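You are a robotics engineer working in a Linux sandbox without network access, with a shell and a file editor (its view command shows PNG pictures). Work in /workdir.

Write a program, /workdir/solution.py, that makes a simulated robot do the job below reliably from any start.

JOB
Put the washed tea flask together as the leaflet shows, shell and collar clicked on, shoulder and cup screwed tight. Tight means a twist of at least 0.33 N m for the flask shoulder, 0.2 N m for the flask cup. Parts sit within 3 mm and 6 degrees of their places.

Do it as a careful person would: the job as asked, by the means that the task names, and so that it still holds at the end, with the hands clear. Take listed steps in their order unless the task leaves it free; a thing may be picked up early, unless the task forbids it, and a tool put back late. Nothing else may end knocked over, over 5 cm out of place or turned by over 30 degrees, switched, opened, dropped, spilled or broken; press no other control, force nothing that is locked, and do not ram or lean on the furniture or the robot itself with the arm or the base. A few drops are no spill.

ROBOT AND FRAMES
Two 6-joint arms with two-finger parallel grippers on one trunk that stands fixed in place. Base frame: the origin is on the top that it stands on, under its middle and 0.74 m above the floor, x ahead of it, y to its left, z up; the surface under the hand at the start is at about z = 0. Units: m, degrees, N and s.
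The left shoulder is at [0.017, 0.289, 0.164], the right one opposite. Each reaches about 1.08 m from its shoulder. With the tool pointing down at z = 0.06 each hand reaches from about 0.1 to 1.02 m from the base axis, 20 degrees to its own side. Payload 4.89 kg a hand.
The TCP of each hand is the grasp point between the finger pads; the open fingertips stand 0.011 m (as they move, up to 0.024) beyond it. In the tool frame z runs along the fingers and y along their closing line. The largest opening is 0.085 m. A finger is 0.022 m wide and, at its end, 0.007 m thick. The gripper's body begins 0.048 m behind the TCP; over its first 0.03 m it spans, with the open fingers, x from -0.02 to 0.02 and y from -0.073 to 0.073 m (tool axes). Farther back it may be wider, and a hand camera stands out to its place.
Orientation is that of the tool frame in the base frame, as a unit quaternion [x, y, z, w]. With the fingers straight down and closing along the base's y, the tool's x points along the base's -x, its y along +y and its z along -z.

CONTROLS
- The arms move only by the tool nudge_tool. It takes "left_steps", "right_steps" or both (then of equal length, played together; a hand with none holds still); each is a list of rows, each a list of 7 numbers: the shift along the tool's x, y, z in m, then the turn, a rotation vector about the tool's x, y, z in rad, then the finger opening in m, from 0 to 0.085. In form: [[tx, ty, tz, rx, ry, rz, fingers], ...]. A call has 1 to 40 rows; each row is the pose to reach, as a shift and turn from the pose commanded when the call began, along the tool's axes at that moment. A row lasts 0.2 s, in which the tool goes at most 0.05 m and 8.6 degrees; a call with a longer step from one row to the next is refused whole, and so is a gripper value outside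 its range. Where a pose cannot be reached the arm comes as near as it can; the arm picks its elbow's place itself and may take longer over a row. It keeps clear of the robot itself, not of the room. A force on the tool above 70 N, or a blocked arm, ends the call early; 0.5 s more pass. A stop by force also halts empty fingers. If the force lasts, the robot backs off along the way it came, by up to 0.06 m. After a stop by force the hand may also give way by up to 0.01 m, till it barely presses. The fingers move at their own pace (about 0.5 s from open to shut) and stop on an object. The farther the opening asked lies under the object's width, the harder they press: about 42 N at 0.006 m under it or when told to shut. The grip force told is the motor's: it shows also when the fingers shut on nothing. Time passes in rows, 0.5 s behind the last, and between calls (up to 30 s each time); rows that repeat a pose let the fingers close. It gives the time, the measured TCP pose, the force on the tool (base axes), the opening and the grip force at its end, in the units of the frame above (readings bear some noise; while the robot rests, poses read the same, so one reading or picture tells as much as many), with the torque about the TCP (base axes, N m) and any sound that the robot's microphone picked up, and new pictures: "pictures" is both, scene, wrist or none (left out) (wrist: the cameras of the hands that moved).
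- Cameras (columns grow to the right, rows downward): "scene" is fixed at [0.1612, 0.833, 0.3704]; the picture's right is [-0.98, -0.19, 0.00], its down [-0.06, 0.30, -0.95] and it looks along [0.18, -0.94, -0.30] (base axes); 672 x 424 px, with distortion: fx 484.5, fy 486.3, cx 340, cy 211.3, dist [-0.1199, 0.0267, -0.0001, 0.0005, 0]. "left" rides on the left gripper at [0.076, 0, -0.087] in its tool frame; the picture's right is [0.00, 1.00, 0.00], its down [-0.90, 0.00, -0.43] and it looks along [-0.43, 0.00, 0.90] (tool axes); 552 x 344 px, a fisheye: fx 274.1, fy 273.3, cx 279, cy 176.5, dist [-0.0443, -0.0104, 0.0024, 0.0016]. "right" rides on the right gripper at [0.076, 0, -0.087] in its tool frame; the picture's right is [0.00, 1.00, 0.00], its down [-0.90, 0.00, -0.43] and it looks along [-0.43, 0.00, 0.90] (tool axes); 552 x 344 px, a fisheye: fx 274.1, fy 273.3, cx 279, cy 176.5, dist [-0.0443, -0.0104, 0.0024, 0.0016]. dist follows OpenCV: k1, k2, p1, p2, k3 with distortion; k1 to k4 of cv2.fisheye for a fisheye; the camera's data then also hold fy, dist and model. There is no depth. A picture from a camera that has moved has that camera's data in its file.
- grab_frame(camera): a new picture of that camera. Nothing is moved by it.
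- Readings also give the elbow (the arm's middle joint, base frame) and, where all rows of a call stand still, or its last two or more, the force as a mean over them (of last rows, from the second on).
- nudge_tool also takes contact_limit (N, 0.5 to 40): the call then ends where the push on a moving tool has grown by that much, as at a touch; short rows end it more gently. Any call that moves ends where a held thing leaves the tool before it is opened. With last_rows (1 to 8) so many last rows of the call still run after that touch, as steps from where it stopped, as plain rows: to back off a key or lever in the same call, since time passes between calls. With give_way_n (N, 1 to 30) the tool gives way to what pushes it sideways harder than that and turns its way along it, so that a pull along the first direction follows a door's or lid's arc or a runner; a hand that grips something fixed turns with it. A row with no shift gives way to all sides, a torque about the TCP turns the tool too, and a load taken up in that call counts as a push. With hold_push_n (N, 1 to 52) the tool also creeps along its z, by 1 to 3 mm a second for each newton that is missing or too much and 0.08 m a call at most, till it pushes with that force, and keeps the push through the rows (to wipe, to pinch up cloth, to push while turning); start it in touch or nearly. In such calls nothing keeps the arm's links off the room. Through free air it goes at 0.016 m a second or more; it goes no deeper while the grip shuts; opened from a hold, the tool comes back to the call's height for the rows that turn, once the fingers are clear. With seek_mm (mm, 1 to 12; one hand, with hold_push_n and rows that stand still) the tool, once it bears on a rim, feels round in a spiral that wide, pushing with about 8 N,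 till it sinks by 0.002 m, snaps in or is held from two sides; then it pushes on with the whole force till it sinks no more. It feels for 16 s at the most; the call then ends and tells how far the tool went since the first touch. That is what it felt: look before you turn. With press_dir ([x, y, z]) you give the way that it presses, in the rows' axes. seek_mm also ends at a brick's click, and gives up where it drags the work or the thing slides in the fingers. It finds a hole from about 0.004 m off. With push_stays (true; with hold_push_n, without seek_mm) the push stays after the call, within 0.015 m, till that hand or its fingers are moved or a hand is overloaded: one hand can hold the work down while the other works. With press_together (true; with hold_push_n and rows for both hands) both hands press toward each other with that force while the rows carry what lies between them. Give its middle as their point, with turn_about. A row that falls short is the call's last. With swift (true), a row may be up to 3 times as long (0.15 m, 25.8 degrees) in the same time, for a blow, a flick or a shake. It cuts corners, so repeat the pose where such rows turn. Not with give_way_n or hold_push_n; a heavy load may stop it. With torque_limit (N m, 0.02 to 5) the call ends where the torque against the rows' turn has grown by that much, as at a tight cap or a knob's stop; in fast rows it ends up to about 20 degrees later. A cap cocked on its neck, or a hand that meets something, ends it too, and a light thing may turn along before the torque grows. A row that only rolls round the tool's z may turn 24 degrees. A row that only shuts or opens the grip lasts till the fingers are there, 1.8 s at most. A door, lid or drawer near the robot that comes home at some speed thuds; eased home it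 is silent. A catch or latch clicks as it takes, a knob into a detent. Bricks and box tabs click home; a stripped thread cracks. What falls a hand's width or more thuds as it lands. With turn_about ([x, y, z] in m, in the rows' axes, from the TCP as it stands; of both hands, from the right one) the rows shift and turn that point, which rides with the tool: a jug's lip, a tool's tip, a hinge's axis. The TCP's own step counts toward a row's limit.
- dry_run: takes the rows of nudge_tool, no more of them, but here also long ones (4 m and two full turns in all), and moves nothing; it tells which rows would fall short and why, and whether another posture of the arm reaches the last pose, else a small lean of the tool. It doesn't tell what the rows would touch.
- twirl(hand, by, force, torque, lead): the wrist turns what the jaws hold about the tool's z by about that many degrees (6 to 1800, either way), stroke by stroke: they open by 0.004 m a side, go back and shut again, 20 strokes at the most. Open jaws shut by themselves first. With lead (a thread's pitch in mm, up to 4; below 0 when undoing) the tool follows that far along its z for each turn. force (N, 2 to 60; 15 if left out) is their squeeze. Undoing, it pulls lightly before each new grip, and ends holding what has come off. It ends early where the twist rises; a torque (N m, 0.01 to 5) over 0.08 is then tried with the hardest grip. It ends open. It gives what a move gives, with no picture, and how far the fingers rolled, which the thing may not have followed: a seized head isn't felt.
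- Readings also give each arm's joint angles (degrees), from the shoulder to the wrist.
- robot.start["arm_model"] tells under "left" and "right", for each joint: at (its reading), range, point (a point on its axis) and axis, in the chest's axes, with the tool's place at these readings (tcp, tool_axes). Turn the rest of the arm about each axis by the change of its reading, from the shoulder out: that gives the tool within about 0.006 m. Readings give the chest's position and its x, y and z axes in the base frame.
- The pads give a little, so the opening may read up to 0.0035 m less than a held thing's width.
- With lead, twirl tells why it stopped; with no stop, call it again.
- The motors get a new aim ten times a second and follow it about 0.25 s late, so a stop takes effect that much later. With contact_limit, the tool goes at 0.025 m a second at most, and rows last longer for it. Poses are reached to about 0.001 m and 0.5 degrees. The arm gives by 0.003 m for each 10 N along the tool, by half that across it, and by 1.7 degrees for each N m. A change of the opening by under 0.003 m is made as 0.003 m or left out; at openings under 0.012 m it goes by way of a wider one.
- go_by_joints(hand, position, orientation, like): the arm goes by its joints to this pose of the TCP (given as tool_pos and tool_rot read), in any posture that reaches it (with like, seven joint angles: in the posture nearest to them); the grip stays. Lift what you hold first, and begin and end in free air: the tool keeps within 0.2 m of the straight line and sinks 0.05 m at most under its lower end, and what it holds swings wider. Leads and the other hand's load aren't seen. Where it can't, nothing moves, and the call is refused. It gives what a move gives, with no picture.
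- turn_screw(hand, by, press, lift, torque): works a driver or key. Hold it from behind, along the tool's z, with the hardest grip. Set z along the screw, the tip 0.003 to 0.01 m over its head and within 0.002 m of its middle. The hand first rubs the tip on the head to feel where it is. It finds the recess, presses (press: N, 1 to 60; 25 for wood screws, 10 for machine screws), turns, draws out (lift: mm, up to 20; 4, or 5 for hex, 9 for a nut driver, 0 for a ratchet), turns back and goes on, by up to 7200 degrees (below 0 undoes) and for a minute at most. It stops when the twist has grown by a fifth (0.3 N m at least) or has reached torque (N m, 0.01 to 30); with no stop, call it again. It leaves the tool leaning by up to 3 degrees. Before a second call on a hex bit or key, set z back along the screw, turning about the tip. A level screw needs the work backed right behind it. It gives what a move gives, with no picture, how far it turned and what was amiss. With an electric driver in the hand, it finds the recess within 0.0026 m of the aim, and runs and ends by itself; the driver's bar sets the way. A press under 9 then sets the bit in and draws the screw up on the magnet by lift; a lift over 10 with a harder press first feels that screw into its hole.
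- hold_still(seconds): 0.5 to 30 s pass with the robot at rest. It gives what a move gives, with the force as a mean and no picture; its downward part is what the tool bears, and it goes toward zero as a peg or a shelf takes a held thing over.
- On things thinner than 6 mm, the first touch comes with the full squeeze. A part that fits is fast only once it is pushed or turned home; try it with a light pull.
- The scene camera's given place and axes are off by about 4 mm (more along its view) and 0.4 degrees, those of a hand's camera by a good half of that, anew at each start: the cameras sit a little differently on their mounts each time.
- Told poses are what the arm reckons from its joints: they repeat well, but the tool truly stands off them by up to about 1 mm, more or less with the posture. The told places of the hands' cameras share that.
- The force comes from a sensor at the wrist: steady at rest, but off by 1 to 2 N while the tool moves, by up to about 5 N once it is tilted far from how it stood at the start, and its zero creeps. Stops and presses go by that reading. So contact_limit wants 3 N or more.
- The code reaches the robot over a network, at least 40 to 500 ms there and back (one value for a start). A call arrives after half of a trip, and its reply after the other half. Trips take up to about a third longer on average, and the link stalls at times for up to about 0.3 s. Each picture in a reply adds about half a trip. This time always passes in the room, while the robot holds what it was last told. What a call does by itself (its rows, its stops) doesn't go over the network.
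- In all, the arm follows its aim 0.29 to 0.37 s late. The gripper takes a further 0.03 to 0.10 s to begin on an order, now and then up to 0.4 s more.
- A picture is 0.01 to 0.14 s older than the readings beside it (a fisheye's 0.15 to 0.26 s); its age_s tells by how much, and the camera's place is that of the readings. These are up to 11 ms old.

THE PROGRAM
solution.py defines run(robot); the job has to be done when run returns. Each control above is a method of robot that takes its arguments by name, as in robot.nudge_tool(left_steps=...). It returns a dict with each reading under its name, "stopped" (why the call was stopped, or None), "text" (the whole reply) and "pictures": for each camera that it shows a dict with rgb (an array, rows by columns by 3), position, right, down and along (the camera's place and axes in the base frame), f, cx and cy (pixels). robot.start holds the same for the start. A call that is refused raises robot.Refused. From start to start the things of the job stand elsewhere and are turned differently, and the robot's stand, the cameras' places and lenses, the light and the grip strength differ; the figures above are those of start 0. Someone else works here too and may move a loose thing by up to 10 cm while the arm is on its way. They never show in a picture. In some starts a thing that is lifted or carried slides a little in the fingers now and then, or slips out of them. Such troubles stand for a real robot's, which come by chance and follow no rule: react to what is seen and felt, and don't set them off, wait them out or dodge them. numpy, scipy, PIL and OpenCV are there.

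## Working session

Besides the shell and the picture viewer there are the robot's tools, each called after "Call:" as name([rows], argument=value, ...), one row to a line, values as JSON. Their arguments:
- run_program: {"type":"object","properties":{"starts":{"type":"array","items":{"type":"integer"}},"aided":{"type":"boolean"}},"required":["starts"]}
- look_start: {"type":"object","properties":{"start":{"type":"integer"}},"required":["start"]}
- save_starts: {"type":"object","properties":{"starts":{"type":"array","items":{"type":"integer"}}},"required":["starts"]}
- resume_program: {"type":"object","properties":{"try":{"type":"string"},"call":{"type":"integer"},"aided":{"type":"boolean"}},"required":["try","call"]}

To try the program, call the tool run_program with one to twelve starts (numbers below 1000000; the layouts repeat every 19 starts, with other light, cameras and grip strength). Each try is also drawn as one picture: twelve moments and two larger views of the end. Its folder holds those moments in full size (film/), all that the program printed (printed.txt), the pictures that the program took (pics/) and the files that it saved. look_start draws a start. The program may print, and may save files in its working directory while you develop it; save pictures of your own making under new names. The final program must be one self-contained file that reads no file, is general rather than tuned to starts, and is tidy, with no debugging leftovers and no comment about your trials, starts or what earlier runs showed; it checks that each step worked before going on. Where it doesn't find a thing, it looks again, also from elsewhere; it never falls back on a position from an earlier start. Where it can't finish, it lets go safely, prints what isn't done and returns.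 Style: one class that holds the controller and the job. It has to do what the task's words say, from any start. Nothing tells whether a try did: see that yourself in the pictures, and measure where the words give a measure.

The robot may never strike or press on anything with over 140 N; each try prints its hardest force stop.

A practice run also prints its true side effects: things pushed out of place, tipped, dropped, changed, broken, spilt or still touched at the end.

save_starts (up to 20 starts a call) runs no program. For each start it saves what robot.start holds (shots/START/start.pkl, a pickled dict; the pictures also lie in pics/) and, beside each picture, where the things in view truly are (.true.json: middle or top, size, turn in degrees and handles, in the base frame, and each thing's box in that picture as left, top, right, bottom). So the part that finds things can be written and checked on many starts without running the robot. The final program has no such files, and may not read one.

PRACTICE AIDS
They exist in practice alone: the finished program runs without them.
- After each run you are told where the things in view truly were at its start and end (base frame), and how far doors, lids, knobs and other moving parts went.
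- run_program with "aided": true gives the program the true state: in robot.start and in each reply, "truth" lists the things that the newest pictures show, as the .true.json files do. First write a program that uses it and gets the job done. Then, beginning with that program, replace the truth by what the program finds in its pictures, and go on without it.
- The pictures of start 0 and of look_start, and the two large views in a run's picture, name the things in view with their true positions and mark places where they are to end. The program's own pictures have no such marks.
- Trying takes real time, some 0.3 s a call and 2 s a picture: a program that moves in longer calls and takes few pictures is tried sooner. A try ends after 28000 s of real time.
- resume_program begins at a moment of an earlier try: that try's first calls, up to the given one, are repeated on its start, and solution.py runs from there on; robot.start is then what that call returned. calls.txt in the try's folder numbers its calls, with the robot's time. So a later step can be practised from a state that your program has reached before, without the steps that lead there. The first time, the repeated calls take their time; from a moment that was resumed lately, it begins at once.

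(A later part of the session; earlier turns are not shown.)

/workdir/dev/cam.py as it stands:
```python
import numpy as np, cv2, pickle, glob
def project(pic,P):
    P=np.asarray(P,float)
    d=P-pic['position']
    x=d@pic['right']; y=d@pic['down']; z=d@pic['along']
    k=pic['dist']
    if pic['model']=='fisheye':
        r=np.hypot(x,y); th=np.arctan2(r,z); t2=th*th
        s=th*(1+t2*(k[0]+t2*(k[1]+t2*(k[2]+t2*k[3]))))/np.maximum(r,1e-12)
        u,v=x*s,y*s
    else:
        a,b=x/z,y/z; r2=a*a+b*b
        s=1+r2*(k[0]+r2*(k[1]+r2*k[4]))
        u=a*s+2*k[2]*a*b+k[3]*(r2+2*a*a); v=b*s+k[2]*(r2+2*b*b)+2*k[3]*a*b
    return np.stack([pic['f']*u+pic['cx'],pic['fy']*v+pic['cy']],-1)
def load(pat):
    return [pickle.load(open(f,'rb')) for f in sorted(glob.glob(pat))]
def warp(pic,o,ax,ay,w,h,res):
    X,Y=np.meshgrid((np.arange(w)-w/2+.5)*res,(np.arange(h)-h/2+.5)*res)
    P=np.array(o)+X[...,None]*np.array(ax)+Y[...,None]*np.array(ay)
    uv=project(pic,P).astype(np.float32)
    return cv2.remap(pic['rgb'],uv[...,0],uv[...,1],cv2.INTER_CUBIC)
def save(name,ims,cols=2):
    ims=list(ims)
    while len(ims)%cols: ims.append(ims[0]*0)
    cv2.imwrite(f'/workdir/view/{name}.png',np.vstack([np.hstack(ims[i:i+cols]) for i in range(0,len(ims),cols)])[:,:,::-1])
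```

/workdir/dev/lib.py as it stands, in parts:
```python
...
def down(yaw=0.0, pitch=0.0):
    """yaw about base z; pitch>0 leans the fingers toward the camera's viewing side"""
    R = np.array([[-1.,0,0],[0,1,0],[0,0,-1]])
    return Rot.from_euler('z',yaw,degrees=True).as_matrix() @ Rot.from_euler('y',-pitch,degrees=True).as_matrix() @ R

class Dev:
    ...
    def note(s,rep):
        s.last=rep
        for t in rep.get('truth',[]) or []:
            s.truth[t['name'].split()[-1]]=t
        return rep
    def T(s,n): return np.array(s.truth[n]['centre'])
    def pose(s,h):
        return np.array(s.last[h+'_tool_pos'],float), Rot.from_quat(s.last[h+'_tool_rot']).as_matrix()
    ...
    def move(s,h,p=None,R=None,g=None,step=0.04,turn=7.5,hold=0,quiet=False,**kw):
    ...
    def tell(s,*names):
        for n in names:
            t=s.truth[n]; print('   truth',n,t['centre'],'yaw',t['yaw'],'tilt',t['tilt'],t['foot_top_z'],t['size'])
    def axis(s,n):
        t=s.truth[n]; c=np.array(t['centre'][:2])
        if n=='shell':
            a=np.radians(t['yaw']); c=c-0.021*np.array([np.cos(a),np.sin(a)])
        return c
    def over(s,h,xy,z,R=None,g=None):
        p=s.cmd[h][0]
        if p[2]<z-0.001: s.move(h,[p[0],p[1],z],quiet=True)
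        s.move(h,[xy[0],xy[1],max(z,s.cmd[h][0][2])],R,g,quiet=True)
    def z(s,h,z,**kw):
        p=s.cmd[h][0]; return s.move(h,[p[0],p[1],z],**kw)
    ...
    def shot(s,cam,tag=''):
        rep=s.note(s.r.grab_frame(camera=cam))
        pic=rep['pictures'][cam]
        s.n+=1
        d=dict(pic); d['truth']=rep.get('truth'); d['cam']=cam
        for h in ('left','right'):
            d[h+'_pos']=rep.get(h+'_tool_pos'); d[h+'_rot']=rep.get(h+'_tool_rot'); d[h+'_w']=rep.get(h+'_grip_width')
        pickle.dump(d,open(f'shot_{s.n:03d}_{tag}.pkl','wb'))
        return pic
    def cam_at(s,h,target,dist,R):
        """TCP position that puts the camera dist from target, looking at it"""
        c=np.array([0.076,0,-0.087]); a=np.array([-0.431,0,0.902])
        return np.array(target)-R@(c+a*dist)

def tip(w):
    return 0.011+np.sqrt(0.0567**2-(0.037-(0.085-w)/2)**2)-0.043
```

```bash
cd /workdir; head -19 runs/006_start5/printed.txt | cut -c1-230; python3 - <<'E'
import sys; sys.path.insert(0,'dev')
from cam import *
f=lambda p:cv2.resize(p['rgb'][::-1,::-1][0:344,101:445],None,fx=1.05,fy=1.05,interpolation=cv2.INTER_CUBIC)
P=load(f'runs/006_start5/shot*.pkl')
save('a',[f(p) for p in P],4)
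E
```

```text
t=10.8 left aim=[0.344  0.129  0.0325] at=[0.3436, 0.1293, 0.0327] yaw=-0.0 F=[0.2, 0.1, -0.1] M=[-0.02, 0.03, 0.01] w=0.0803 gf=0.0 | []
t=12.6 left aim=[0.344  0.129  0.0325] at=[0.3434, 0.1294, 0.0323] yaw=0.0 F=[0.0, 0.4, -0.1] M=[-0.04, -0.01, 0.0] w=0.0524 gf=1.5 | ['stopped in row 3 (left hand): the held thing left the tool; the commanded pose is now the meas
t=13.9 left aim=[0.3434 0.1294 0.08  ] at=[0.3431, 0.1297, 0.0802] yaw=-0.0 F=[0.2, 0.0, -0.7] M=[-0.01, 0.04, -0.01] w=0.0524 gf=2.2 | []
   truth pad [0.343, 0.129, 0.062] yaw -18.0 tilt 0 [0.052, 0.072] [0.056, 0.056, 0.02]
   truth foot [0.371, 0.005, 0.01] yaw -110.0 tilt 0 [0.0, 0.019] [0.108, 0.108, 0.019]
t=16.9 left aim=[0.372 0.005 0.055] at=[0.3719, 0.0047, 0.0546] yaw=0.0 F=[-0.1, 0.2, -0.1] M=[-0.03, -0.02, 0.0] w=0.0524 gf=1.8 | []
   truth pad [0.372, 0.005, 0.037] yaw -18.0 tilt 0 [0.026, 0.047] [0.056, 0.056, 0.02]
   truth foot [0.371, 0.005, 0.01] yaw -110.0 tilt 0 [0.0, 0.019] [0.108, 0.108, 0.019]
t=19.4 left aim=[0.372 0.005 0.025] at=[0.3719, 0.005, 0.0431] yaw=0.0 F=[-0.1, 0.2, -0.1] M=[0.03, -0.03, 0.01] w=0.0527 gf=2.8 | ["stopped in row 9 (left hand): the force on the tool changed by as much as was asked; the commande
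   truth pad [0.372, 0.005, 0.026] yaw -18.0 tilt 1 [0.015, 0.036] [0.056, 0.056, 0.02]
   truth foot [0.371, 0.005, 0.01] yaw -110.0 tilt 0 [0.0, 0.019] [0.108, 0.108, 0.019]
t=21.2 left aim=[0.3719 0.005  0.0431] at=[0.3719, 0.0051, 0.044] yaw=0.0 F=[-0.4, -0.1, 0.0] M=[0.01, -0.06, 0.0] w=0.0645 gf=0.0 | []
t=22.5 left aim=[0.3719 0.005  0.1   ] at=[0.3715, 0.0052, 0.1013] yaw=-0.0 F=[0.1, -0.3, -0.3] M=[0.04, 0.0, -0.01] w=0.0645 gf=0.0 | []
   truth pad [0.371, 0.005, 0.02] yaw -18.0 tilt 0 [0.01, 0.03] [0.056, 0.056, 0.02]
   truth foot [0.371, 0.005, 0.01] yaw -110.0 tilt 0 [0.0, 0.019] [0.108, 0.108, 0.019]
shell [ 0.43025695 -0.18259021] -56.0
t=31.2 right aim=[ 0.3921 -0.2083  0.19  ] at=[0.392, -0.2083, 0.1896] yaw=-56.1 F=[0.1, -0.1, 0.7] M=[0.02, 0.02, 0.01] w=0.0248 gf=0.0 | []
t=34.4 right aim=[ 0.3921 -0.2083  0.141 ] at=[0.3921, -0.2086, 0.1412] yaw=-56.1 F=[0.4, 0.1, 0.8] M=[-0.01, 0.06, 0.01] w=0.0248 gf=0.1 | []
t=36.1 right aim=[ 0.3921 -0.2083  0.141 ] at=[0.3921, -0.2085, 0.1413] yaw=-56.1 F=[0.1, 0.5, 1.0] M=[-0.02, 0.03, 0.02] w=0.004 gf=38.5 | []
```

View /workdir/view/a.png

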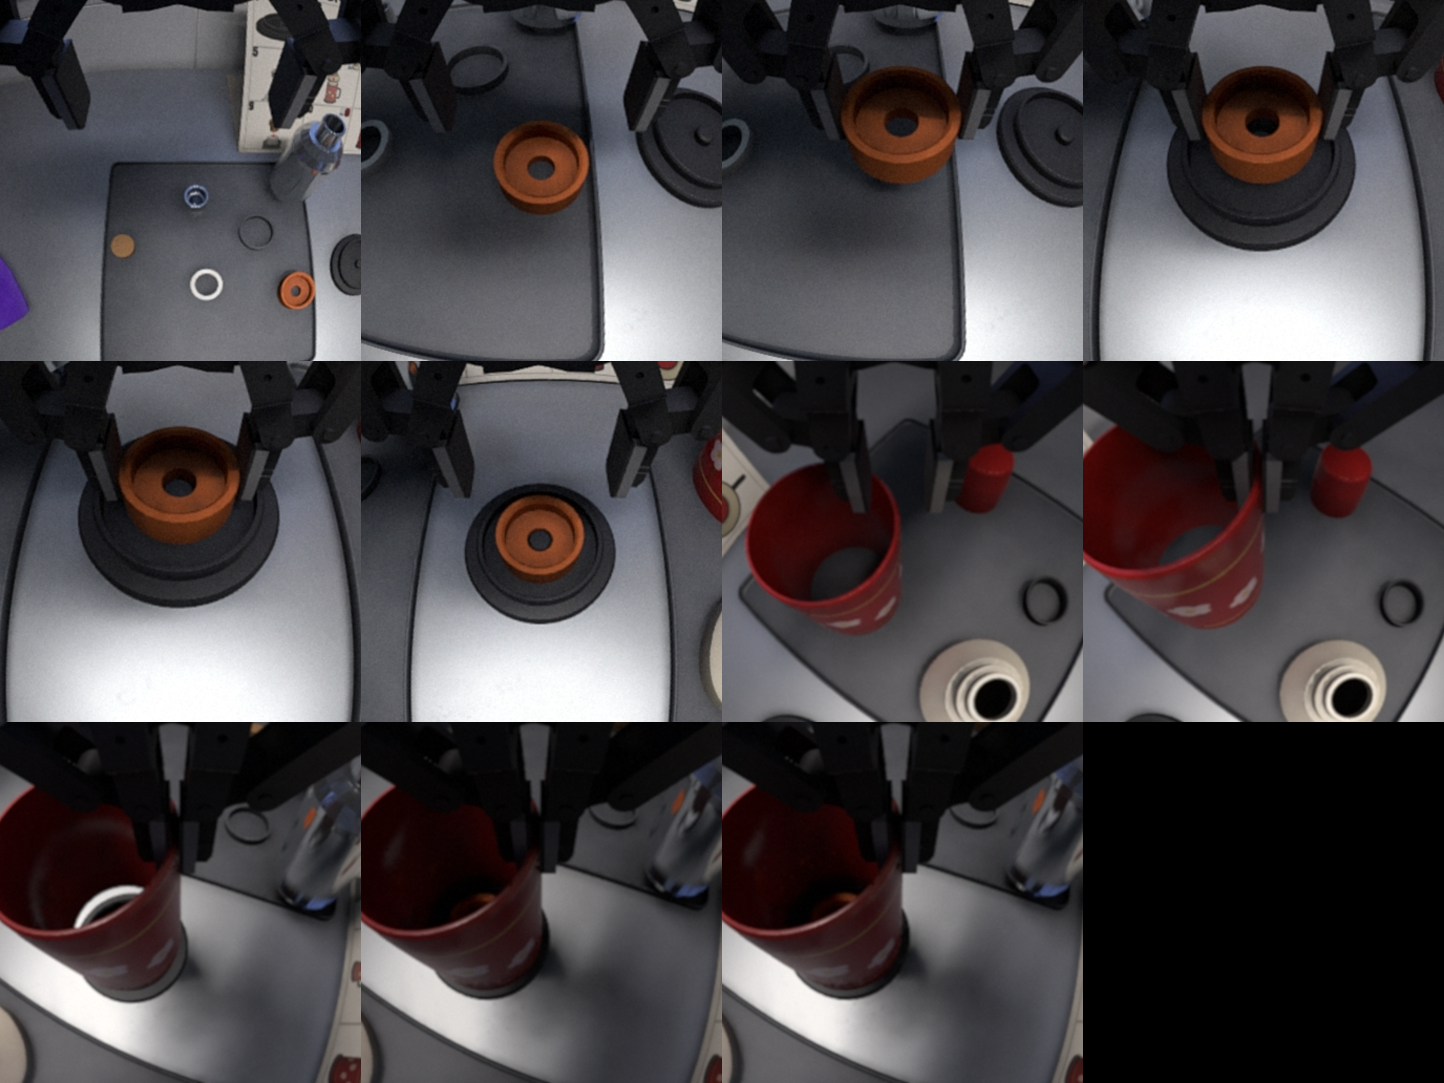

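```bash
cd /workdir; cat > dev/ex5.py <<'E'
def run(robot):
    d=Dev(robot)
    h='right'
    d.shot(h,'a'); d.tell('shell')
    d.z(h,0.1485,hold=1)
    d.move(h,g=0.025,hold=2); d.z(h,0.19,hold=1); d.shot(h,'a'); d.tell('shell','foot')
    f=d.axis('foot')
    d.move(h,[*f,0.19],down(0),g=0.085,hold=1); d.shot(h,'a')
    d.z(h,0.145,contact_limit=4,step=0.002,hold=2)
    for k in range(12):
        rep=d.z(h,d.cmd[h][0][2]-0.002,hold=2)
        if rep[h+'_ft_force'][2]>40: break
    d.shot(h,'shellon'); d.tell('shell','foot'); print(d.axis('shell'))
    d.z(h,0.2,hold=1); d.shot(h,'a'); d.tell('shell','foot')
    d.over(h,[0.42,-0.3],0.33,down())
    h='left'
    c=d.axis('liner'); top=d.truth['liner']['foot_top_z'][1]
    d.over(h,c,0.3,g=0.06); d.z(h,0.25,quiet=True,hold=1); d.shot(h,'liner')
    d.z(h,top-0.02+tip(0.031),hold=1); d.move(h,g=0.0,hold=2)
    d.z(h,0.37,hold=1); d.shot(h,'linerheld'); d.tell('liner','foot')
    off=d.axis('liner')-c
    d.move(h,[*(f-off),0.37],quiet=True,hold=1); d.shot(h,'linerover')
    d.z(h,0.24,hold=1); d.shot(h,'linerover'); d.tell('liner','foot')
    d.z(h,0.19,contact_limit=4,step=0.002,hold=1); d.shot(h,'lineron'); d.tell('liner','pad')
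    for k in range(3):
        rep=d.z(h,d.cmd[h][0][2]-0.002,hold=2)
    d.tell('liner')
    d.z(h,d.pose(h)[0][2],hold=1)
    d.move(h,g=0.05,hold=2); d.z(h,0.28,hold=1); d.shot(h,'linerrel'); d.tell('liner','pad','shell')
    c=d.axis('seal')
    d.over(h,c,0.28,g=0.06); d.z(h,0.08,quiet=True,hold=1); d.shot(h,'seal')
    d.z(h,0.008+tip(0.042),hold=1); d.move(h,g=0.041,hold=2)
    d.z(h,0.28,hold=1); d.shot(h,'sealheld'); d.tell('seal','liner')
E
cat dev/lib.py dev/ex5.py > solution.py
```

```text
(no output)
```

Call:
resume_program(try="runs/006_start5", call=44, aided=true)

```text
start 5: the program ran to its end; ended at 131 s after 49 calls; force stops 0; side effects: none; picture: runs/007_start5/film.png
truly, at the start (base frame, m): flask foot middle [0.371, 0.005, 0.01], turned -110.0 degrees; liner pad middle [0.344, 0.129, 0.014], turned -19.0 degrees; flask liner middle [0.514, 0.124, 0.097], turned -58.0 degrees; neck seal middle [0.365, 0.263, 0.01], turned 24.0 degrees; tea strainer middle [0.479, 0.278, 0.035], turned -45.0 degrees; flask cork middle [0.417, 0.379, 0.02], turned 39.0 degrees; flask shell middle [0.442, -0.2, 0.072], turned -56.0 degrees; flask shoulder middle [0.277, -0.159, 0.039], turned -92.0 degrees; pouring collar middle [0.257, -0.273, 0.012], turned -92.0 degrees; flask cup middle [0.384, -0.353, 0.039], turned 104.0 degrees; grey draining tray middle [0.359, -0.248, 0.006], turned -92.0 degrees; grey draining tray middle [0.392, 0.254, 0.007], turned -90.0 degrees; tea flask leaflet middle [0.68, -0.008, 0.133], turned -89.0 degrees
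truly, at the end (base frame, m): flask foot middle [0.373, 0.006, 0.01], turned -110.0 degrees; flask liner middle [0.372, 0.006, 0.112], turned -58.0 degrees; neck seal middle [0.364, 0.263, 0.01], turned 22.0 degrees; tea strainer middle [0.479, 0.278, 0.035], turned -45.0 degrees; flask cork middle [0.417, 0.379, 0.02], turned 39.0 degrees; flask shell middle [0.365, 0.026, 0.078], turned 110.0 degrees; flask shoulder middle [0.277, -0.159, 0.039], turned -92.0 degrees; pouring collar middle [0.257, -0.273, 0.012], turned -92.0 degrees; flask cup middle [0.384, -0.353, 0.039], turned 104.0 degrees; grey draining tray middle [0.392, 0.254, 0.007], turned -90.0 degrees; grey draining tray middle [0.359, -0.248, 0.006], turned -92.0 degrees
01, -0.01, -0.01] w=0.0319 gf=41.7 | []
   truth liner [0.372, 0.006, 0.143] yaw -58.0 tilt 0 [0.051, 0.236] [0.074, 0.074, 0.185]
   truth foot [0.372, 0.006, 0.01] yaw -110.0 tilt 0 [0.0, 0.019] [0.108, 0.108, 0.019]
t=112.2 left aim=[0.372 0.006 0.19 ] at=[0.3719, 0.0061, 0.2082] yaw=0.0 F=[-0.3, 0.1, -1.6] M=[0.0, -0.09, 0.02] w=0.0319 gf=41.5 | ["stopped in row 18 (left hand): the force on the tool changed by as much as was asked; the commanded pose now lies on the row's line, as far along as the tool got"]
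   truth liner [0.372, 0.006, 0.112] yaw -58.0 tilt 0 [0.019, 0.204] [0.074, 0.074, 0.185]
   truth pad [0.372, 0.006, 0.02] yaw -18.0 tilt 0 [0.01, 0.03] [0.056, 0.056, 0.02]
t=113.7 left aim=[0.3719 0.0061 0.2062] at=[0.3717, 0.0059, 0.2075] yaw=0.0 F=[-0.7, 0.3, 3.1] M=[0.02, -0.02, 0.01] w=0.0319 gf=41.4 | []
t=115.1 left aim=[0.3719 0.0061 0.2042] at=[0.3719, 0.0057, 0.2072] yaw=0.0 F=[-1.1, 0.8, 6.7] M=[0.03, 0.03, 0.01] w=0.0319 gf=41.4 | []
t=116.4 left aim=[0.3719 0.0061 0.2022] at=[0.3722, 0.0055, 0.207] yaw=-0.0 F=[-1.7, 1.1, 11.5] M=[0.13, 0.05, 0.02] w=0.0319 gf=41.2 | []
   truth liner [0.372, 0.005, 0.11] yaw -58.0 tilt 0 [0.018, 0.203] [0.074, 0.074, 0.185]
t=117.6 left aim=[0.3719 0.0061 0.207 ] at=[0.3718, 0.0058, 0.2077] yaw=-0.0 F=[-0.2, 0.6, 1.9] M=[-0.09, -0.11, 0.01] w=0.0319 gf=41.5 | []
t=119.1 left aim=[0.3719 0.0061 0.207 ] at=[0.3717, 0.0056, 0.2067] yaw=-0.0 F=[-0.5, 0.1, 0.6] M=[-0.02, -0.08, 0.01] w=0.0505 gf=0.0 | []
t=120.5 left aim=[0.3719 0.0061 0.28  ] at=[0.3716, 0.0058, 0.2797] yaw=-0.0 F=[-0.3, 0.5, -0.2] M=[-0.08, -0.06, -0.02] w=0.0505 gf=0.0 | []
   truth liner [0.372, 0.006, 0.112] yaw -58.0 tilt 0 [0.019, 0.204] [0.074, 0.074, 0.185]
   truth pad [0.372, 0.006, 0.02] yaw -18.0 tilt 0 [0.01, 0.03] [0.056, 0.056, 0.02]
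   truth shell [0.365, 0.026, 0.078] yaw 110.0 tilt 0 [0.01, 0.145] [0.136, 0.094, 0.135]
t=126.5 left aim=[0.365  0.263  0.0305] at=[0.3651, 0.2625, 0.0302] yaw=-0.0 F=[-0.6, 0.0, 0.5] M=[-0.01, -0.09, 0.01] w=0.0605 gf=0.1 | []
t=128.6 left aim=[0.365  0.263  0.0305] at=[0.365, 0.2627, 0.0307] yaw=-0.0 F=[-0.8, -0.2, 0.0] M=[0.04, -0.13, -0.01] w=0.0415 gf=0.9 | []
t=131.0 left aim=[0.365 0.263 0.28 ] at=[0.3644, 0.2629, 0.2795] yaw=-0.0 F=[-0.5, 0.2, -0.1] M=[-0.05, -0.08, -0.01] w=0.0412 gf=0.0 | ['heard: thud']
   truth seal [0.364, 0.263, 0.01] yaw 22.0 tilt 0 [0.004, 0.016] [0.043, 0.045, 0.012]
   truth liner [0.372, 0.006, 0.112] yaw -58.0 tilt 0 [0.019, 0.204] [0.074, 0.074, 0.185]
```

```bash
cd /workdir; head -32 runs/007_start5/printed.txt | cut -c1-200; python3 - <<'E'
import sys; sys.path.insert(0,'dev')
from cam import *
f=lambda p:cv2.resize(p['rgb'][::-1,::-1][0:344,101:445],None,fx=1.05,fy=1.05,interpolation=cv2.INTER_CUBIC)
P=load(f'runs/007_start5/shot*.pkl')
save('a',[f(p) for p in P[1:]],4)
E
```

```text
   truth shell [0.364, 0.025, 0.078] yaw 110.0 tilt 0 [0.01, 0.146] [0.136, 0.094, 0.135]
t=63.5 right aim=[0.4141 0.0205 0.1485] at=[0.4142, 0.0204, 0.1472] yaw=110.0 F=[-1.3, -0.4, 21.7] M=[-0.11, 0.27, 0.0] w=0.004 gf=38.8 | []
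t=66.4 right aim=[0.4141 0.0205 0.1485] at=[0.4141, 0.0204, 0.1473] yaw=110.0 F=[0.2, -0.3, 1.1] M=[0.04, 0.01, 0.02] w=0.0248 gf=0.2 | []
t=67.7 right aim=[0.4141 0.0205 0.19  ] at=[0.4128, 0.0203, 0.1791] yaw=110.0 F=[0.2, -0.6, 0.3] M=[0.1, 0.03, 0.0] w=0.0248 gf=0.0 | []
   truth shell [0.364, 0.025, 0.078] yaw 110.0 tilt 0 [0.01, 0.145] [0.136, 0.094, 0.135]
   truth foot [0.372, 0.005, 0.01] yaw -110.0 tilt 0 [0.0, 0.019] [0.108, 0.108, 0.019]
t=71.9 right aim=[0.372 0.005 0.19 ] at=[0.3708, 0.0048, 0.1797] yaw=-0.0 F=[0.2, 0.6, 0.0] M=[-0.07, 0.02, 0.0] w=0.0853 gf=0.2 | []
t=75.5 right aim=[0.372 0.005 0.145] at=[0.371, 0.0049, 0.1557] yaw=-0.0 F=[0.4, 0.1, 1.2] M=[0.0, 0.06, 0.02] w=0.0853 gf=0.0 | ["stopped in row 14 (right hand): the force on the tool changed by as m
t=76.9 right aim=[0.371  0.0049 0.1537] at=[0.3711, 0.0049, 0.1556] yaw=-0.0 F=[-0.1, -1.0, 5.3] M=[0.04, 0.11, 0.01] w=0.0853 gf=0.1 | []
t=78.2 right aim=[0.371  0.0049 0.1517] at=[0.3711, 0.005, 0.1555] yaw=-0.0 F=[-1.0, -1.1, 10.6] M=[-0.08, 0.13, 0.01] w=0.0856 gf=0.3 | []
t=79.6 right aim=[0.371  0.0049 0.1497] at=[0.3711, 0.0049, 0.1555] yaw=-0.0 F=[-0.2, 0.0, 14.6] M=[-0.04, 0.19, 0.02] w=0.0856 gf=0.6 | []
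t=80.9 right aim=[0.371  0.0049 0.1477] at=[0.3713, 0.0052, 0.1554] yaw=-0.0 F=[-2.7, -2.4, 19.9] M=[-0.08, 0.15, 0.02] w=0.0856 gf=0.3 | []
t=82.2 right aim=[0.371  0.0049 0.1457] at=[0.3714, 0.0051, 0.1553] yaw=-0.0 F=[-2.3, -1.0, 24.3] M=[-0.14, 0.15, 0.0] w=0.0856 gf=0.8 | ['heard: snap']
t=83.6 right aim=[0.371  0.0049 0.1437] at=[0.3715, 0.0053, 0.1553] yaw=-0.0 F=[-3.4, -1.6, 28.9] M=[-0.16, 0.15, 0.0] w=0.0856 gf=0.9 | []
t=84.9 right aim=[0.371  0.0049 0.1417] at=[0.3718, 0.0052, 0.1552] yaw=-0.0 F=[-3.5, -1.8, 31.3] M=[-0.21, 0.19, 0.01] w=0.0856 gf=1.5 | []
t=86.3 right aim=[0.371  0.0049 0.1397] at=[0.372, 0.0054, 0.1552] yaw=-0.0 F=[-4.3, -2.7, 36.2] M=[-0.21, 0.23, 0.0] w=0.0856 gf=1.4 | []
t=87.6 right aim=[0.371  0.0049 0.1377] at=[0.3722, 0.0055, 0.1551] yaw=-0.0 F=[-5.3, -3.3, 41.1] M=[-0.27, 0.22, 0.01] w=0.0856 gf=1.3 | []
   truth shell [0.365, 0.026, 0.077] yaw 110.0 tilt 0 [0.01, 0.145] [0.136, 0.094, 0.135]
   truth foot [0.372, 0.006, 0.009] yaw -110.0 tilt 0 [0.0, 0.019] [0.108, 0.108, 0.019]
[0.37218242 0.00626645]
t=89.2 right aim=[0.371  0.0049 0.2   ] at=[0.3713, 0.0045, 0.1994] yaw=-0.0 F=[0.2, -0.2, -0.1] M=[0.04, 0.02, -0.01] w=0.0853 gf=0.1 | []
   truth shell [0.365, 0.026, 0.078] yaw 110.0 tilt 0 [0.01, 0.145] [0.136, 0.094, 0.135]
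   truth foot [0.372, 0.006, 0.01] yaw -110.0 tilt 0 [0.0, 0.019] [0.108, 0.108, 0.019]
t=100.0 left aim=[0.514  0.124  0.1928] at=[0.514, 0.1235, 0.1928] yaw=-0.1 F=[-0.3, 0.2, 0.3] M=[-0.03, -0.04, 0.01] w=0.0605 gf=0.1 | []
t=101.6 left aim=[0.514  0.124  0.1928] at=[0.5139, 0.1236, 0.1931] yaw=0.0 F=[-0.3, 0.1, 0.3] M=[-0.01, -0.02, 0.01] w=0.0319 gf=42.0 | []
t=103.5 left aim=[0.514 0.124 0.37 ] at=[0.5139, 0.1234, 0.3703] yaw=0.0 F=[-0.1, -0.1, -2.3] M=[0.0, -0.01, -0.02] w=0.0319 gf=41.1 | []
   truth liner [0.514, 0.123, 0.274] yaw -58.0 tilt 0 [0.181, 0.366] [0.074, 0.074, 0.185]
   truth foot [0.372, 0.006, 0.01] yaw -110.0 tilt 0 [0.0, 0.019] [0.108, 0.108, 0.019]
t=107.7 left aim=[0.372 0.006 0.24 ] at=[0.3719, 0.0058, 0.2398] yaw=-0.0 F=[0.0, -0.1, -1.7] M=[0.01, -0.01, -0.01] w=0.0319 gf=41.7 | []
   truth liner [0.372, 0.006, 0.143] yaw -58.0 tilt 0 [0.051, 0.236] [0.074, 0.074, 0.185]
   truth foot [0.372, 0.006, 0.01] yaw -110.0 tilt 0 [0.0, 0.019] [0.108, 0.108, 0.019]
t=112.2 left aim=[0.372 0.006 0.19 ] at=[0.3719, 0.0061, 0.2082] yaw=0.0 F=[-0.3, 0.1, -1.6] M=[0.0, -0.09, 0.02] w=0.0319 gf=41.5 | ["stopped in row 18 (left hand): the force on the tool changed by a
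```

View /workdir/view/a.png

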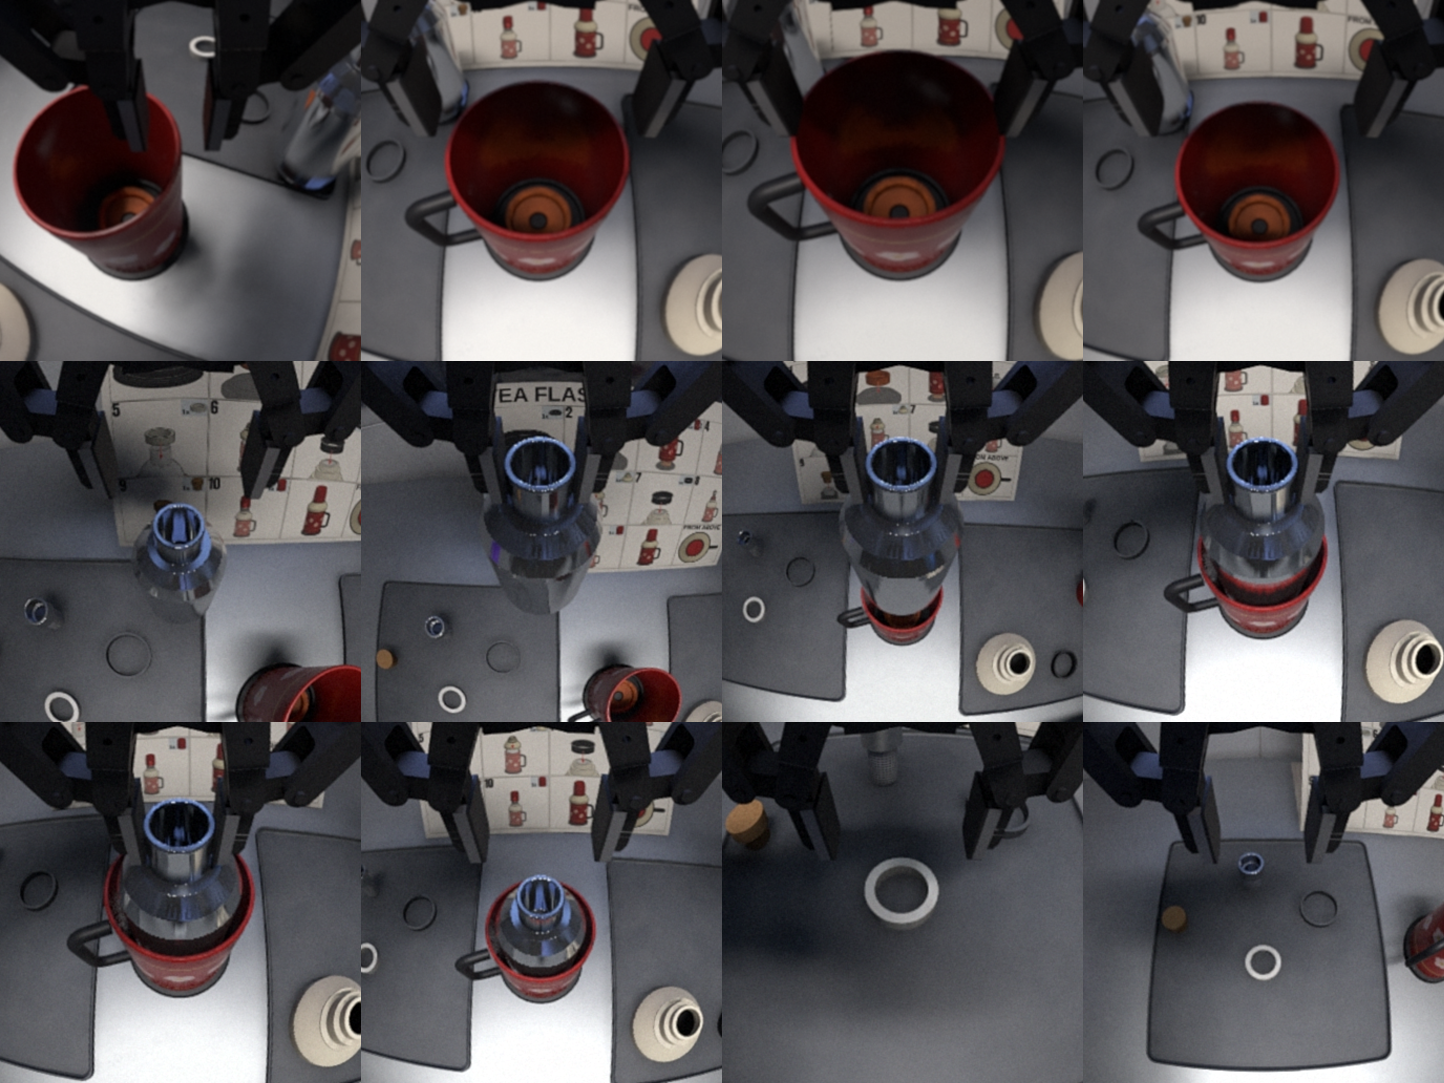

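```bash
cd /workdir; cat > dev/fit.py <<'E'
import numpy as np, cv2
from scipy.spatial.transform import Rotation as Rot
from cam import *
def corrected(pic,corr):
    q=dict(pic)
    A=np.stack([pic['right'],pic['down'],pic['along']],1)
    u,_,vt=np.linalg.svd(A); A=u@vt
    q['position']=pic['position']+A@corr[:3]
    A=A@Rot.from_rotvec(corr[3:]).as_matrix()
    q['right'],q['down'],q['along']=A.T
    return q
def prep(pic):
    if 'img' not in pic:
        pic['img']=cv2.GaussianBlur(np.sqrt(pic['rgb'].astype(np.float32)/255),(0,0),0.7)
    return pic
def ring(c,r,z,a):
    return np.stack([c[0]+r*np.cos(a),c[1]+r*np.sin(a),z+0*a],-1)
def sample(img,uv):
    uv=uv.astype(np.float32)
    return cv2.remap(img,uv[...,0],uv[...,1],cv2.INTER_CUBIC,borderMode=cv2.BORDER_REPLICATE)
def edges(pic,P,T,reach):
    uv=project(pic,P); t=project(pic,P+1e-4*T)-uv
    n=np.stack([t[:,1],-t[:,0]],1); n/=np.linalg.norm(n,axis=1,keepdims=True)+1e-12
    s=np.arange(-reach-0.5,reach+0.51,0.25)
    prof=sample(pic['img'],uv[:,None]+s[None,:,None]*n[:,None])
    g=np.linalg.norm(prof[:,4:]-prof[:,:-4],axis=2); s=s[2:-2]
    k=np.argmax(g[:,1:-1],1)+1; i=np.arange(len(k))
    a,b,c=g[i,k-1],g[i,k],g[i,k+1]
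    ok=(b>=a)&(b>=c)
    off=s[k]+0.25*np.clip(0.5*(a-c)/np.minimum(a-2*b+c,-1e-9),-1,1)
    return uv+off[:,None]*n,n,b*ok
def truth(pic,name):
    for t in pic['truth']:
        if t['name'].endswith(name):
            c=np.array(t['centre'][:2])
            if name=='shell':
                a=np.radians(t['yaw']); c=c-0.021*np.array([np.cos(a),np.sin(a)])
            return c,t['foot_top_z'][0],t
def overlay(pic,c,circles,z0=0,size=130,k=5,zc=None):
    zc=np.mean([z for r,z in circles])+z0 if zc is None else zc
    m=project(pic,[c[0],c[1],zc])
    M=np.array([[-k,0,k*(m[0]+size/2)],[0,-k,k*(m[1]+size/2)]])
    im=cv2.warpAffine(pic['rgb'],M,(size*k,size*k),flags=cv2.INTER_CUBIC)
    im=(255*(im/255.)**0.6).astype(np.uint8)
    a=np.linspace(0,2*np.pi,40,endpoint=False)
    cols=[(0,255,0),(255,0,255),(0,255,255),(255,255,0),(60,60,255),(255,255,255),(255,128,0)]
    for j,(r,z) in enumerate(circles):
        for u in project(pic,ring(c,r,z+z0,a))@M[:,:2].T+M[:,2]:
            cv2.circle(im,(int(round(u[0])),int(round(u[1]))),1,cols[j%7],-1)
    return im
def hough(pics,c,z0,rmax,zmax,res=0.00025):
    """edge strength over (r, z) for each picture"""
    r=np.arange(0.003,rmax,res); z=np.arange(-0.003,zmax+0.004,res)
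    out=[]
    for p in pics:
        gx=cv2.Sobel(p['img'],cv2.CV_32F,1,0); gy=cv2.Sobel(p['img'],cv2.CV_32F,0,1)
        G=np.sqrt((gx**2+gy**2).sum(2))
        acc=0
        for a in np.linspace(0,2*np.pi,48,endpoint=False):
            Rr,Z=np.meshgrid(r,z)
            acc=acc+np.sqrt(np.maximum(sample(G,project(p,np.stack([c[0]+Rr*np.cos(a),c[1]+Rr*np.sin(a),Z+z0],-1))),0))
        out.append(acc/48)
    return r,z,out
E
cat > dev/ex6.py <<'E'
def run(robot):
    d=Dev(robot)
    for h,sg in (('left',1),('right',-1)):
        d.over(h,[0.42,0.3*sg],0.33,down())
    for h,sg,names in (('left',1,['seal','pad','foot','strainer','cork','liner']),('right',-1,['foot','shoulder','collar','cup','shell'])):
        for n in names:
            d.shot(h,'x')
            t=d.truth[n]; mid=np.array([*d.axis(n),t['centre'][2]])
            big={'liner':0.25,'shell':0.24,'shoulder':0.2}.get(n,0.18)
            for k,(yaw,pitch) in enumerate([(0,-25.5),(60,0),(120,0),(-60,0),(-120,0),(60,30),(-60,30),(120,30),(-120,30)]):
                R=down(yaw,pitch)
                p=d.cam_at(h,mid,big,R)
                pts=[p+R@np.array(v) for v in ([0,0.05,0.01],[0,-0.05,0.01],[0,0.07,-0.06],[0,-0.07,-0.06],[0.09,0,-0.09],[0,0,-0.15],[0,0,-0.24])]
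                bad=False
                for m,rad in (('liner',0.04),('shell',0.075),('cup',0.03),('shoulder',0.05),('strainer',0.02)):
                    for i,q in enumerate(pts):
                        e=0.025 if i<4 else 0.06 if i<6 else 0.15
                        if np.linalg.norm(q[:2]-d.T(m)[:2])<rad+e and q[2]<d.truth[m]['foot_top_z'][1]+min(e,0.07)*0.8: bad=True
                for q in pts:
                    if q[0]>0.53+0.4*q[2]: bad=True
                if bad: continue
                p0,R0=d.cmd[h]; y0=d.yaw(h)
                rows=[]
                for pp,RR in [([p[0],p[1],0.3],down((y0+yaw)/2,pitch)),([p[0],p[1],0.3],R),(p,R)]:
                    rows.append(list(R0.T@(np.array(pp)-p0))+list(Rot.from_matrix(R0.T@RR).as_rotvec())+[0.085])
                txt=robot.dry_run(**{h+'_steps':rows})['text']
                if k==0 and n=='seal': print(txt)
                if 'short' in txt.lower() and 'no row' not in txt.lower(): print(n,k,txt[-200:]); continue
                d.move(h,[p[0],p[1],0.3],down((y0+yaw)/2,pitch),quiet=True)
                d.move(h,[p[0],p[1],0.3],R,quiet=True)
                d.move(h,p,R,hold=2,quiet=True)
                d.shot(h,f'{h}_{n}{k}')
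                d.move(h,[p[0],p[1],0.3],R,quiet=True)
            d.move(h,R=down(),quiet=True)
        d.move(h,[0.42,0.35*sg,0.33],down(),quiet=True)
E
cat dev/lib.py dev/ex6.py > solution.py
```

```text
(no output)
```

Call:
run_program(starts=[6], aided=true)

```text
start 6: the program crashed; ended at 6 s after 4 calls; force stops 0; side effects: none; picture: runs/008_start6/film.png
truly, at the start (base frame, m): flask foot middle [0.336, 0.054, 0.01], turned -90.0 degrees; liner pad middle [0.325, 0.189, 0.014], turned -40.0 degrees; flask liner middle [0.472, 0.059, 0.093], turned -87.0 degrees; neck seal middle [0.474, 0.44, 0.01], turned 173.0 degrees; tea strainer middle [0.294, 0.448, 0.035], turned -26.0 degrees; flask cork middle [0.367, 0.309, 0.02], turned -42.0 degrees; flask shell middle [0.462, -0.107, 0.072], turned -136.0 degrees; flask shoulder middle [0.315, -0.09, 0.039], turned -90.0 degrees; pouring collar middle [0.3, -0.205, 0.012], turned -90.0 degrees; flask cup middle [0.431, -0.298, 0.039], turned 121.0 degrees; tea flask leaflet middle [0.685, 0.07, 0.133], turned -90.0 degrees; grey draining tray middle [0.394, 0.311, 0.007], turned -89.0 degrees; grey draining tray middle [0.4, -0.175, 0.006], turned -90.0 degrees
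truly, at the end (base frame, m): flask foot middle [0.336, 0.054, 0.01], turned -90.0 degrees; liner pad middle [0.325, 0.189, 0.014], turned -40.0 degrees; flask liner middle [0.472, 0.059, 0.093], turned -87.0 degrees; neck seal middle [0.474, 0.44, 0.01], turned 173.0 degrees; tea strainer middle [0.294, 0.448, 0.035], turned -26.0 degrees; flask cork middle [0.367, 0.309, 0.02], turned -42.0 degrees; flask shell middle [0.462, -0.107, 0.072], turned -136.0 degrees; flask shoulder middle [0.315, -0.09, 0.039], turned -90.0 degrees; pouring collar middle [0.3, -0.205, 0.012], turned -90.0 degrees; flask cup middle [0.431, -0.298, 0.039], turned 121.0 degrees; grey draining tray middle [0.394, 0.311, 0.007], turned -89.0 degrees; grey draining tray middle [0.4, -0.175, 0.006], turned -90.0 degrees; tea flask leaflet middle [0.685, 0.07, 0.133], turned -90.0 degrees
Traceback (most recent call last):
  File "solution.py", line 107, in run
    p0,R0=d.cmd[h]; y0=d.yaw(h)
                       ~~~~~^^^
  File "solution.py", line 51, in yaw
    R=s.pose(h)[1]; return np.degrees(np.arctan2(-R[0,1],R[1,1]))
      ~~~~~~^^^
  File "solution.py", line 24, in pose
    return np.array(s.last[h+'_tool_pos'],float), Rot.from_quat(s.last[h+'_tool_rot']).as_matrix()
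                    ~~~~~~^^^^^^^^^^^^^^^
KeyError: 'left_tool_pos'
```

```bash
cd /workdir; python3 - <<'E'
s=open('dev/lib.py').read()
s=s.replace("        s.last=rep\n","        if 'left_tool_pos' in rep: s.last=rep\n")
s=s.replace("d[h+'_pos']=rep.get(h+'_tool_pos'); d[h+'_rot']=rep.get(h+'_tool_rot'); d[h+'_w']=rep.get(h+'_grip_width')","d[h+'_pos']=s.last.get(h+'_tool_pos'); d[h+'_rot']=s.last.get(h+'_tool_rot'); d[h+'_w']=s.last.get(h+'_grip_width')")
open('dev/lib.py','w').write(s)
E
cat dev/lib.py dev/ex6.py > solution.py
```

```text
(no output)
```

Call:
run_program(starts=[6], aided=true)

```text
start 6: the program ran to its end; ended at 791 s after 449 calls; force stops 0; side effects: none; picture: runs/009_start6/film.png
truly, at the start (base frame, m): flask foot middle [0.336, 0.054, 0.01], turned -90.0 degrees; liner pad middle [0.325, 0.189, 0.014], turned -40.0 degrees; flask liner middle [0.472, 0.059, 0.093], turned -87.0 degrees; neck seal middle [0.474, 0.44, 0.01], turned 173.0 degrees; tea strainer middle [0.294, 0.448, 0.035], turned -26.0 degrees; flask cork middle [0.367, 0.309, 0.02], turned -42.0 degrees; flask shell middle [0.462, -0.107, 0.072], turned -136.0 degrees; flask shoulder middle [0.315, -0.09, 0.039], turned -90.0 degrees; pouring collar middle [0.3, -0.205, 0.012], turned -90.0 degrees; flask cup middle [0.431, -0.298, 0.039], turned 121.0 degrees; tea flask leaflet middle [0.685, 0.07, 0.133], turned -90.0 degrees; grey draining tray middle [0.394, 0.311, 0.007], turned -89.0 degrees; grey draining tray middle [0.4, -0.175, 0.006], turned -90.0 degrees
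truly, at the end (base frame, m): flask foot middle [0.336, 0.054, 0.01], turned -90.0 degrees; liner pad middle [0.325, 0.189, 0.014], turned -40.0 degrees; flask liner middle [0.472, 0.059, 0.093], turned -87.0 degrees; neck seal middle [0.474, 0.44, 0.01], turned 173.0 degrees; tea strainer middle [0.294, 0.448, 0.035], turned -26.0 degrees; flask cork middle [0.367, 0.309, 0.02], turned -42.0 degrees; flask shell middle [0.462, -0.107, 0.072], turned -136.0 degrees; flask shoulder middle [0.286, -0.079, 0.039], turned -91.0 degrees; pouring collar middle [0.3, -0.205, 0.012], turned -90.0 degrees; flask cup middle [0.431, -0.298, 0.039], turned 121.0 degrees; grey draining tray middle [0.394, 0.311, 0.007], turned -89.0 degrees; grey draining tray middle [0.4, -0.175, 0.006], turned -90.0 degrees
every row is in reach
seal 8 left hand would fall short: row 2, 3 (row 2: joint 6 at its end (1 is at the shoulder); short by 0.002 m and 40.0 degrees; another posture of the arm reaches the last pose)
pad 6 the arm would meet the robot's body; short by 0.036 m and 0.0 degrees; no clear posture reaches the last pose from here; it does with the tool turned by [-6.0, 11.0, -8.0] degrees about the base axes)
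strainer 5 the arm would meet the robot's body; short by 0.016 m and 37.0 degrees; no clear posture reaches the last pose from here; it does with the tool turned by [-5.0, 13.0, 5.0] degrees about the base axes)
strainer 6 the arm would meet the robot's body; short by 0.132 m and 0.0 degrees; no clear posture reaches the last pose from here; it does with the tool turned by [-6.0, 11.0, -8.0] degrees about the base axes)
strainer 7 left hand would fall short: row 1, 2, 3 (row 1: the arm would meet the robot's body; short by 0.017 m and 52.0 degrees; another posture of the arm reaches the last pose)
cork 8 left hand would fall short: row 2, 3 (row 2: joint 6 at its end (1 is at the shoulder); short by 0.001 m and 56.0 degrees; another posture of the arm reaches the last pose)
liner 8 left hand would fall short: row 2, 3 (row 2: joint 6 at its end (1 is at the shoulder); short by 0.001 m and 82.0 degrees; another posture of the arm reaches the last pose)
collar 5 right hand would fall short: row 3 (row 3: the arm would meet the robot's body; short by 0.041 m and 0.0 degrees; another posture of the arm reaches the last pose)
```

```bash
cd /workdir; cat > dev/cal1.py <<'E'
import sys; sys.path.insert(0,'dev')
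from fit import *
from scipy.optimize import least_squares
A=np.linspace(0,2*np.pi,60,endpoint=False); T=np.stack([-np.sin(A),np.cos(A),0*A],1)
def calib(h,items):
    pics=[]
    for n,r,z in items:
        for p in load(f'runs/009_start6/shot*_{h}_{n}?.pkl'): pics.append((n,prep(p)))
    names=[i[0] for i in items]
    x=np.zeros(6+3*len(items))
    for i,(n,r,z) in enumerate(items):
        c,z0,_=truth([p for m,p in pics if m==n][0],n); x[6+3*i:9+3*i]=[*c,r]
    x0=x.copy()
    def pts(x,n):
        i=names.index(n); return ring(x[6+3*i:8+3*i],x[8+3*i],items[i][2],A)
    for reach in (5,4,3,2,1.5,1.5):
        obs=[edges(corrected(p,x[:6]),pts(x,n),T,reach) for n,p in pics]
        def res(x):
            return np.concatenate([((project(corrected(p,x[:6]),pts(x,n))-e)*nn).sum(1)*np.minimum(g/0.05,1) for (n,p),(e,nn,g) in zip(pics,obs)])
        s=least_squares(res,x,loss='cauchy',f_scale=0.15*reach,x_scale=1e-3); x=s.x
    print(h,'corr mm',np.round(x[:3]*1e3,2),'deg',np.round(np.degrees(x[3:6]),2),'med',np.median(np.abs(s.fun)))
    for i,n in enumerate(names): print(n,np.round((x-x0)[6+3*i:8+3*i]*1e3,2),round(x[8+3*i]*1e3,2))
    return x[:6]
C={'left':calib('left',[('seal',0.022,0.016),('pad',0.028,0.024),('cork',0.0165,0.035)]),
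   'right':calib('right',[('shell',0.047,0.139),('shoulder',0.0205,0.073),('collar',0.026,0.020)])}
pickle.dump(C,open('dev/c6.pkl','wb'))
E
python3 dev/cal1.py
```

```text
left corr mm [0.22 1.04 9.02] deg [-0.04  0.53 -0.29] med 0.2055663839090619
seal [ 0.84 -0.21] 21.8
pad [0.53 0.29] 27.0
cork [ 0.28 -0.44] 15.88
right corr mm [ 2.27 -1.28  0.73] deg [-0.57  0.17  0.15] med 0.19110190843842467
shell [-1.35  0.71] 43.57
shoulder [-0.52 -0.13] 16.47
collar [-1.26  0.22] 23.18
```

```bash
cd /workdir; cat > dev/cal1.py <<'E'
import sys; sys.path.insert(0,'dev')
from fit import *
from scipy.optimize import least_squares
A=np.linspace(0,2*np.pi,60,endpoint=False); T=np.stack([-np.sin(A),np.cos(A),0*A],1)
def calib(h,items):
    pics=[]
    for n,r,z in items:
        for p in load(f'runs/009_start6/shot*_{h}_{n}?.pkl'): pics.append((n,prep(p)))
    names=[i[0] for i in items]
    x=np.zeros(6+3*len(items))
    for i,(n,r,z) in enumerate(items):
        c,z0,_=truth([p for m,p in pics if m==n][0],n); x[6+3*i:9+3*i]=[*c,r]
    x0=x.copy()
    def pts(x,n):
        i=names.index(n); return ring(x[6+3*i:8+3*i],x[8+3*i],items[i][2],A)
    for reach in (5,4,3,2,1.5,1.5):
        obs=[edges(corrected(p,x[:6]),pts(x,n),T,reach) for n,p in pics]
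        def res(x):
            return np.concatenate([((project(corrected(p,x[:6]),pts(x,n))-e)*nn).sum(1)*np.minimum(g/0.05,1) for (n,p),(e,nn,g) in zip(pics,obs)])
        s=least_squares(res,x,loss='cauchy',f_scale=0.15*reach,x_scale=1e-3); x=s.x
    print(h,'corr mm',np.round(x[:3]*1e3,2),'deg',np.round(np.degrees(x[3:6]),2),'med',np.median(np.abs(s.fun)))
    for i,n in enumerate(names): print(n,np.round((x-x0)[6+3*i:8+3*i]*1e3,2),round(x[8+3*i]*1e3,2))
    return x[:6]
E
python3 - <<'E'
import sys; sys.path.insert(0,'dev')
from fit import *
ims=[]
for h,n,circ,size in (('left','seal',[(0.022,0.012)],90),('left','cork',[(0.0165,0.031)],90),('left','strainer',[(0.016,0.062)],130),('right','collar',[(0.026,0.016)],100),('right','shoulder',[(0.051,0.0),(0.0205,0.069)],180),('right','foot',[(0.054,0)],200),('right','cup',[(0.0305,0)],170),('left','liner',[(0.016,0.185)],260),('right','shell',[(0.047,0.135),(0.047,0)],240)):
    P=load(f'runs/009_start6/shot*_{h}_{n}[5678].pkl') or load(f'runs/009_start6/shot*_{h}_{n}[1-4].pkl')
    p=P[0]; c,z0,t=truth(p,n)
    ims.append(cv2.resize(overlay(p,c,circ,z0,size,4,zc=t['centre'][2]),(480,480),interpolation=cv2.INTER_AREA))
save('a',ims,3)
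E
```

```text
(no output)
```

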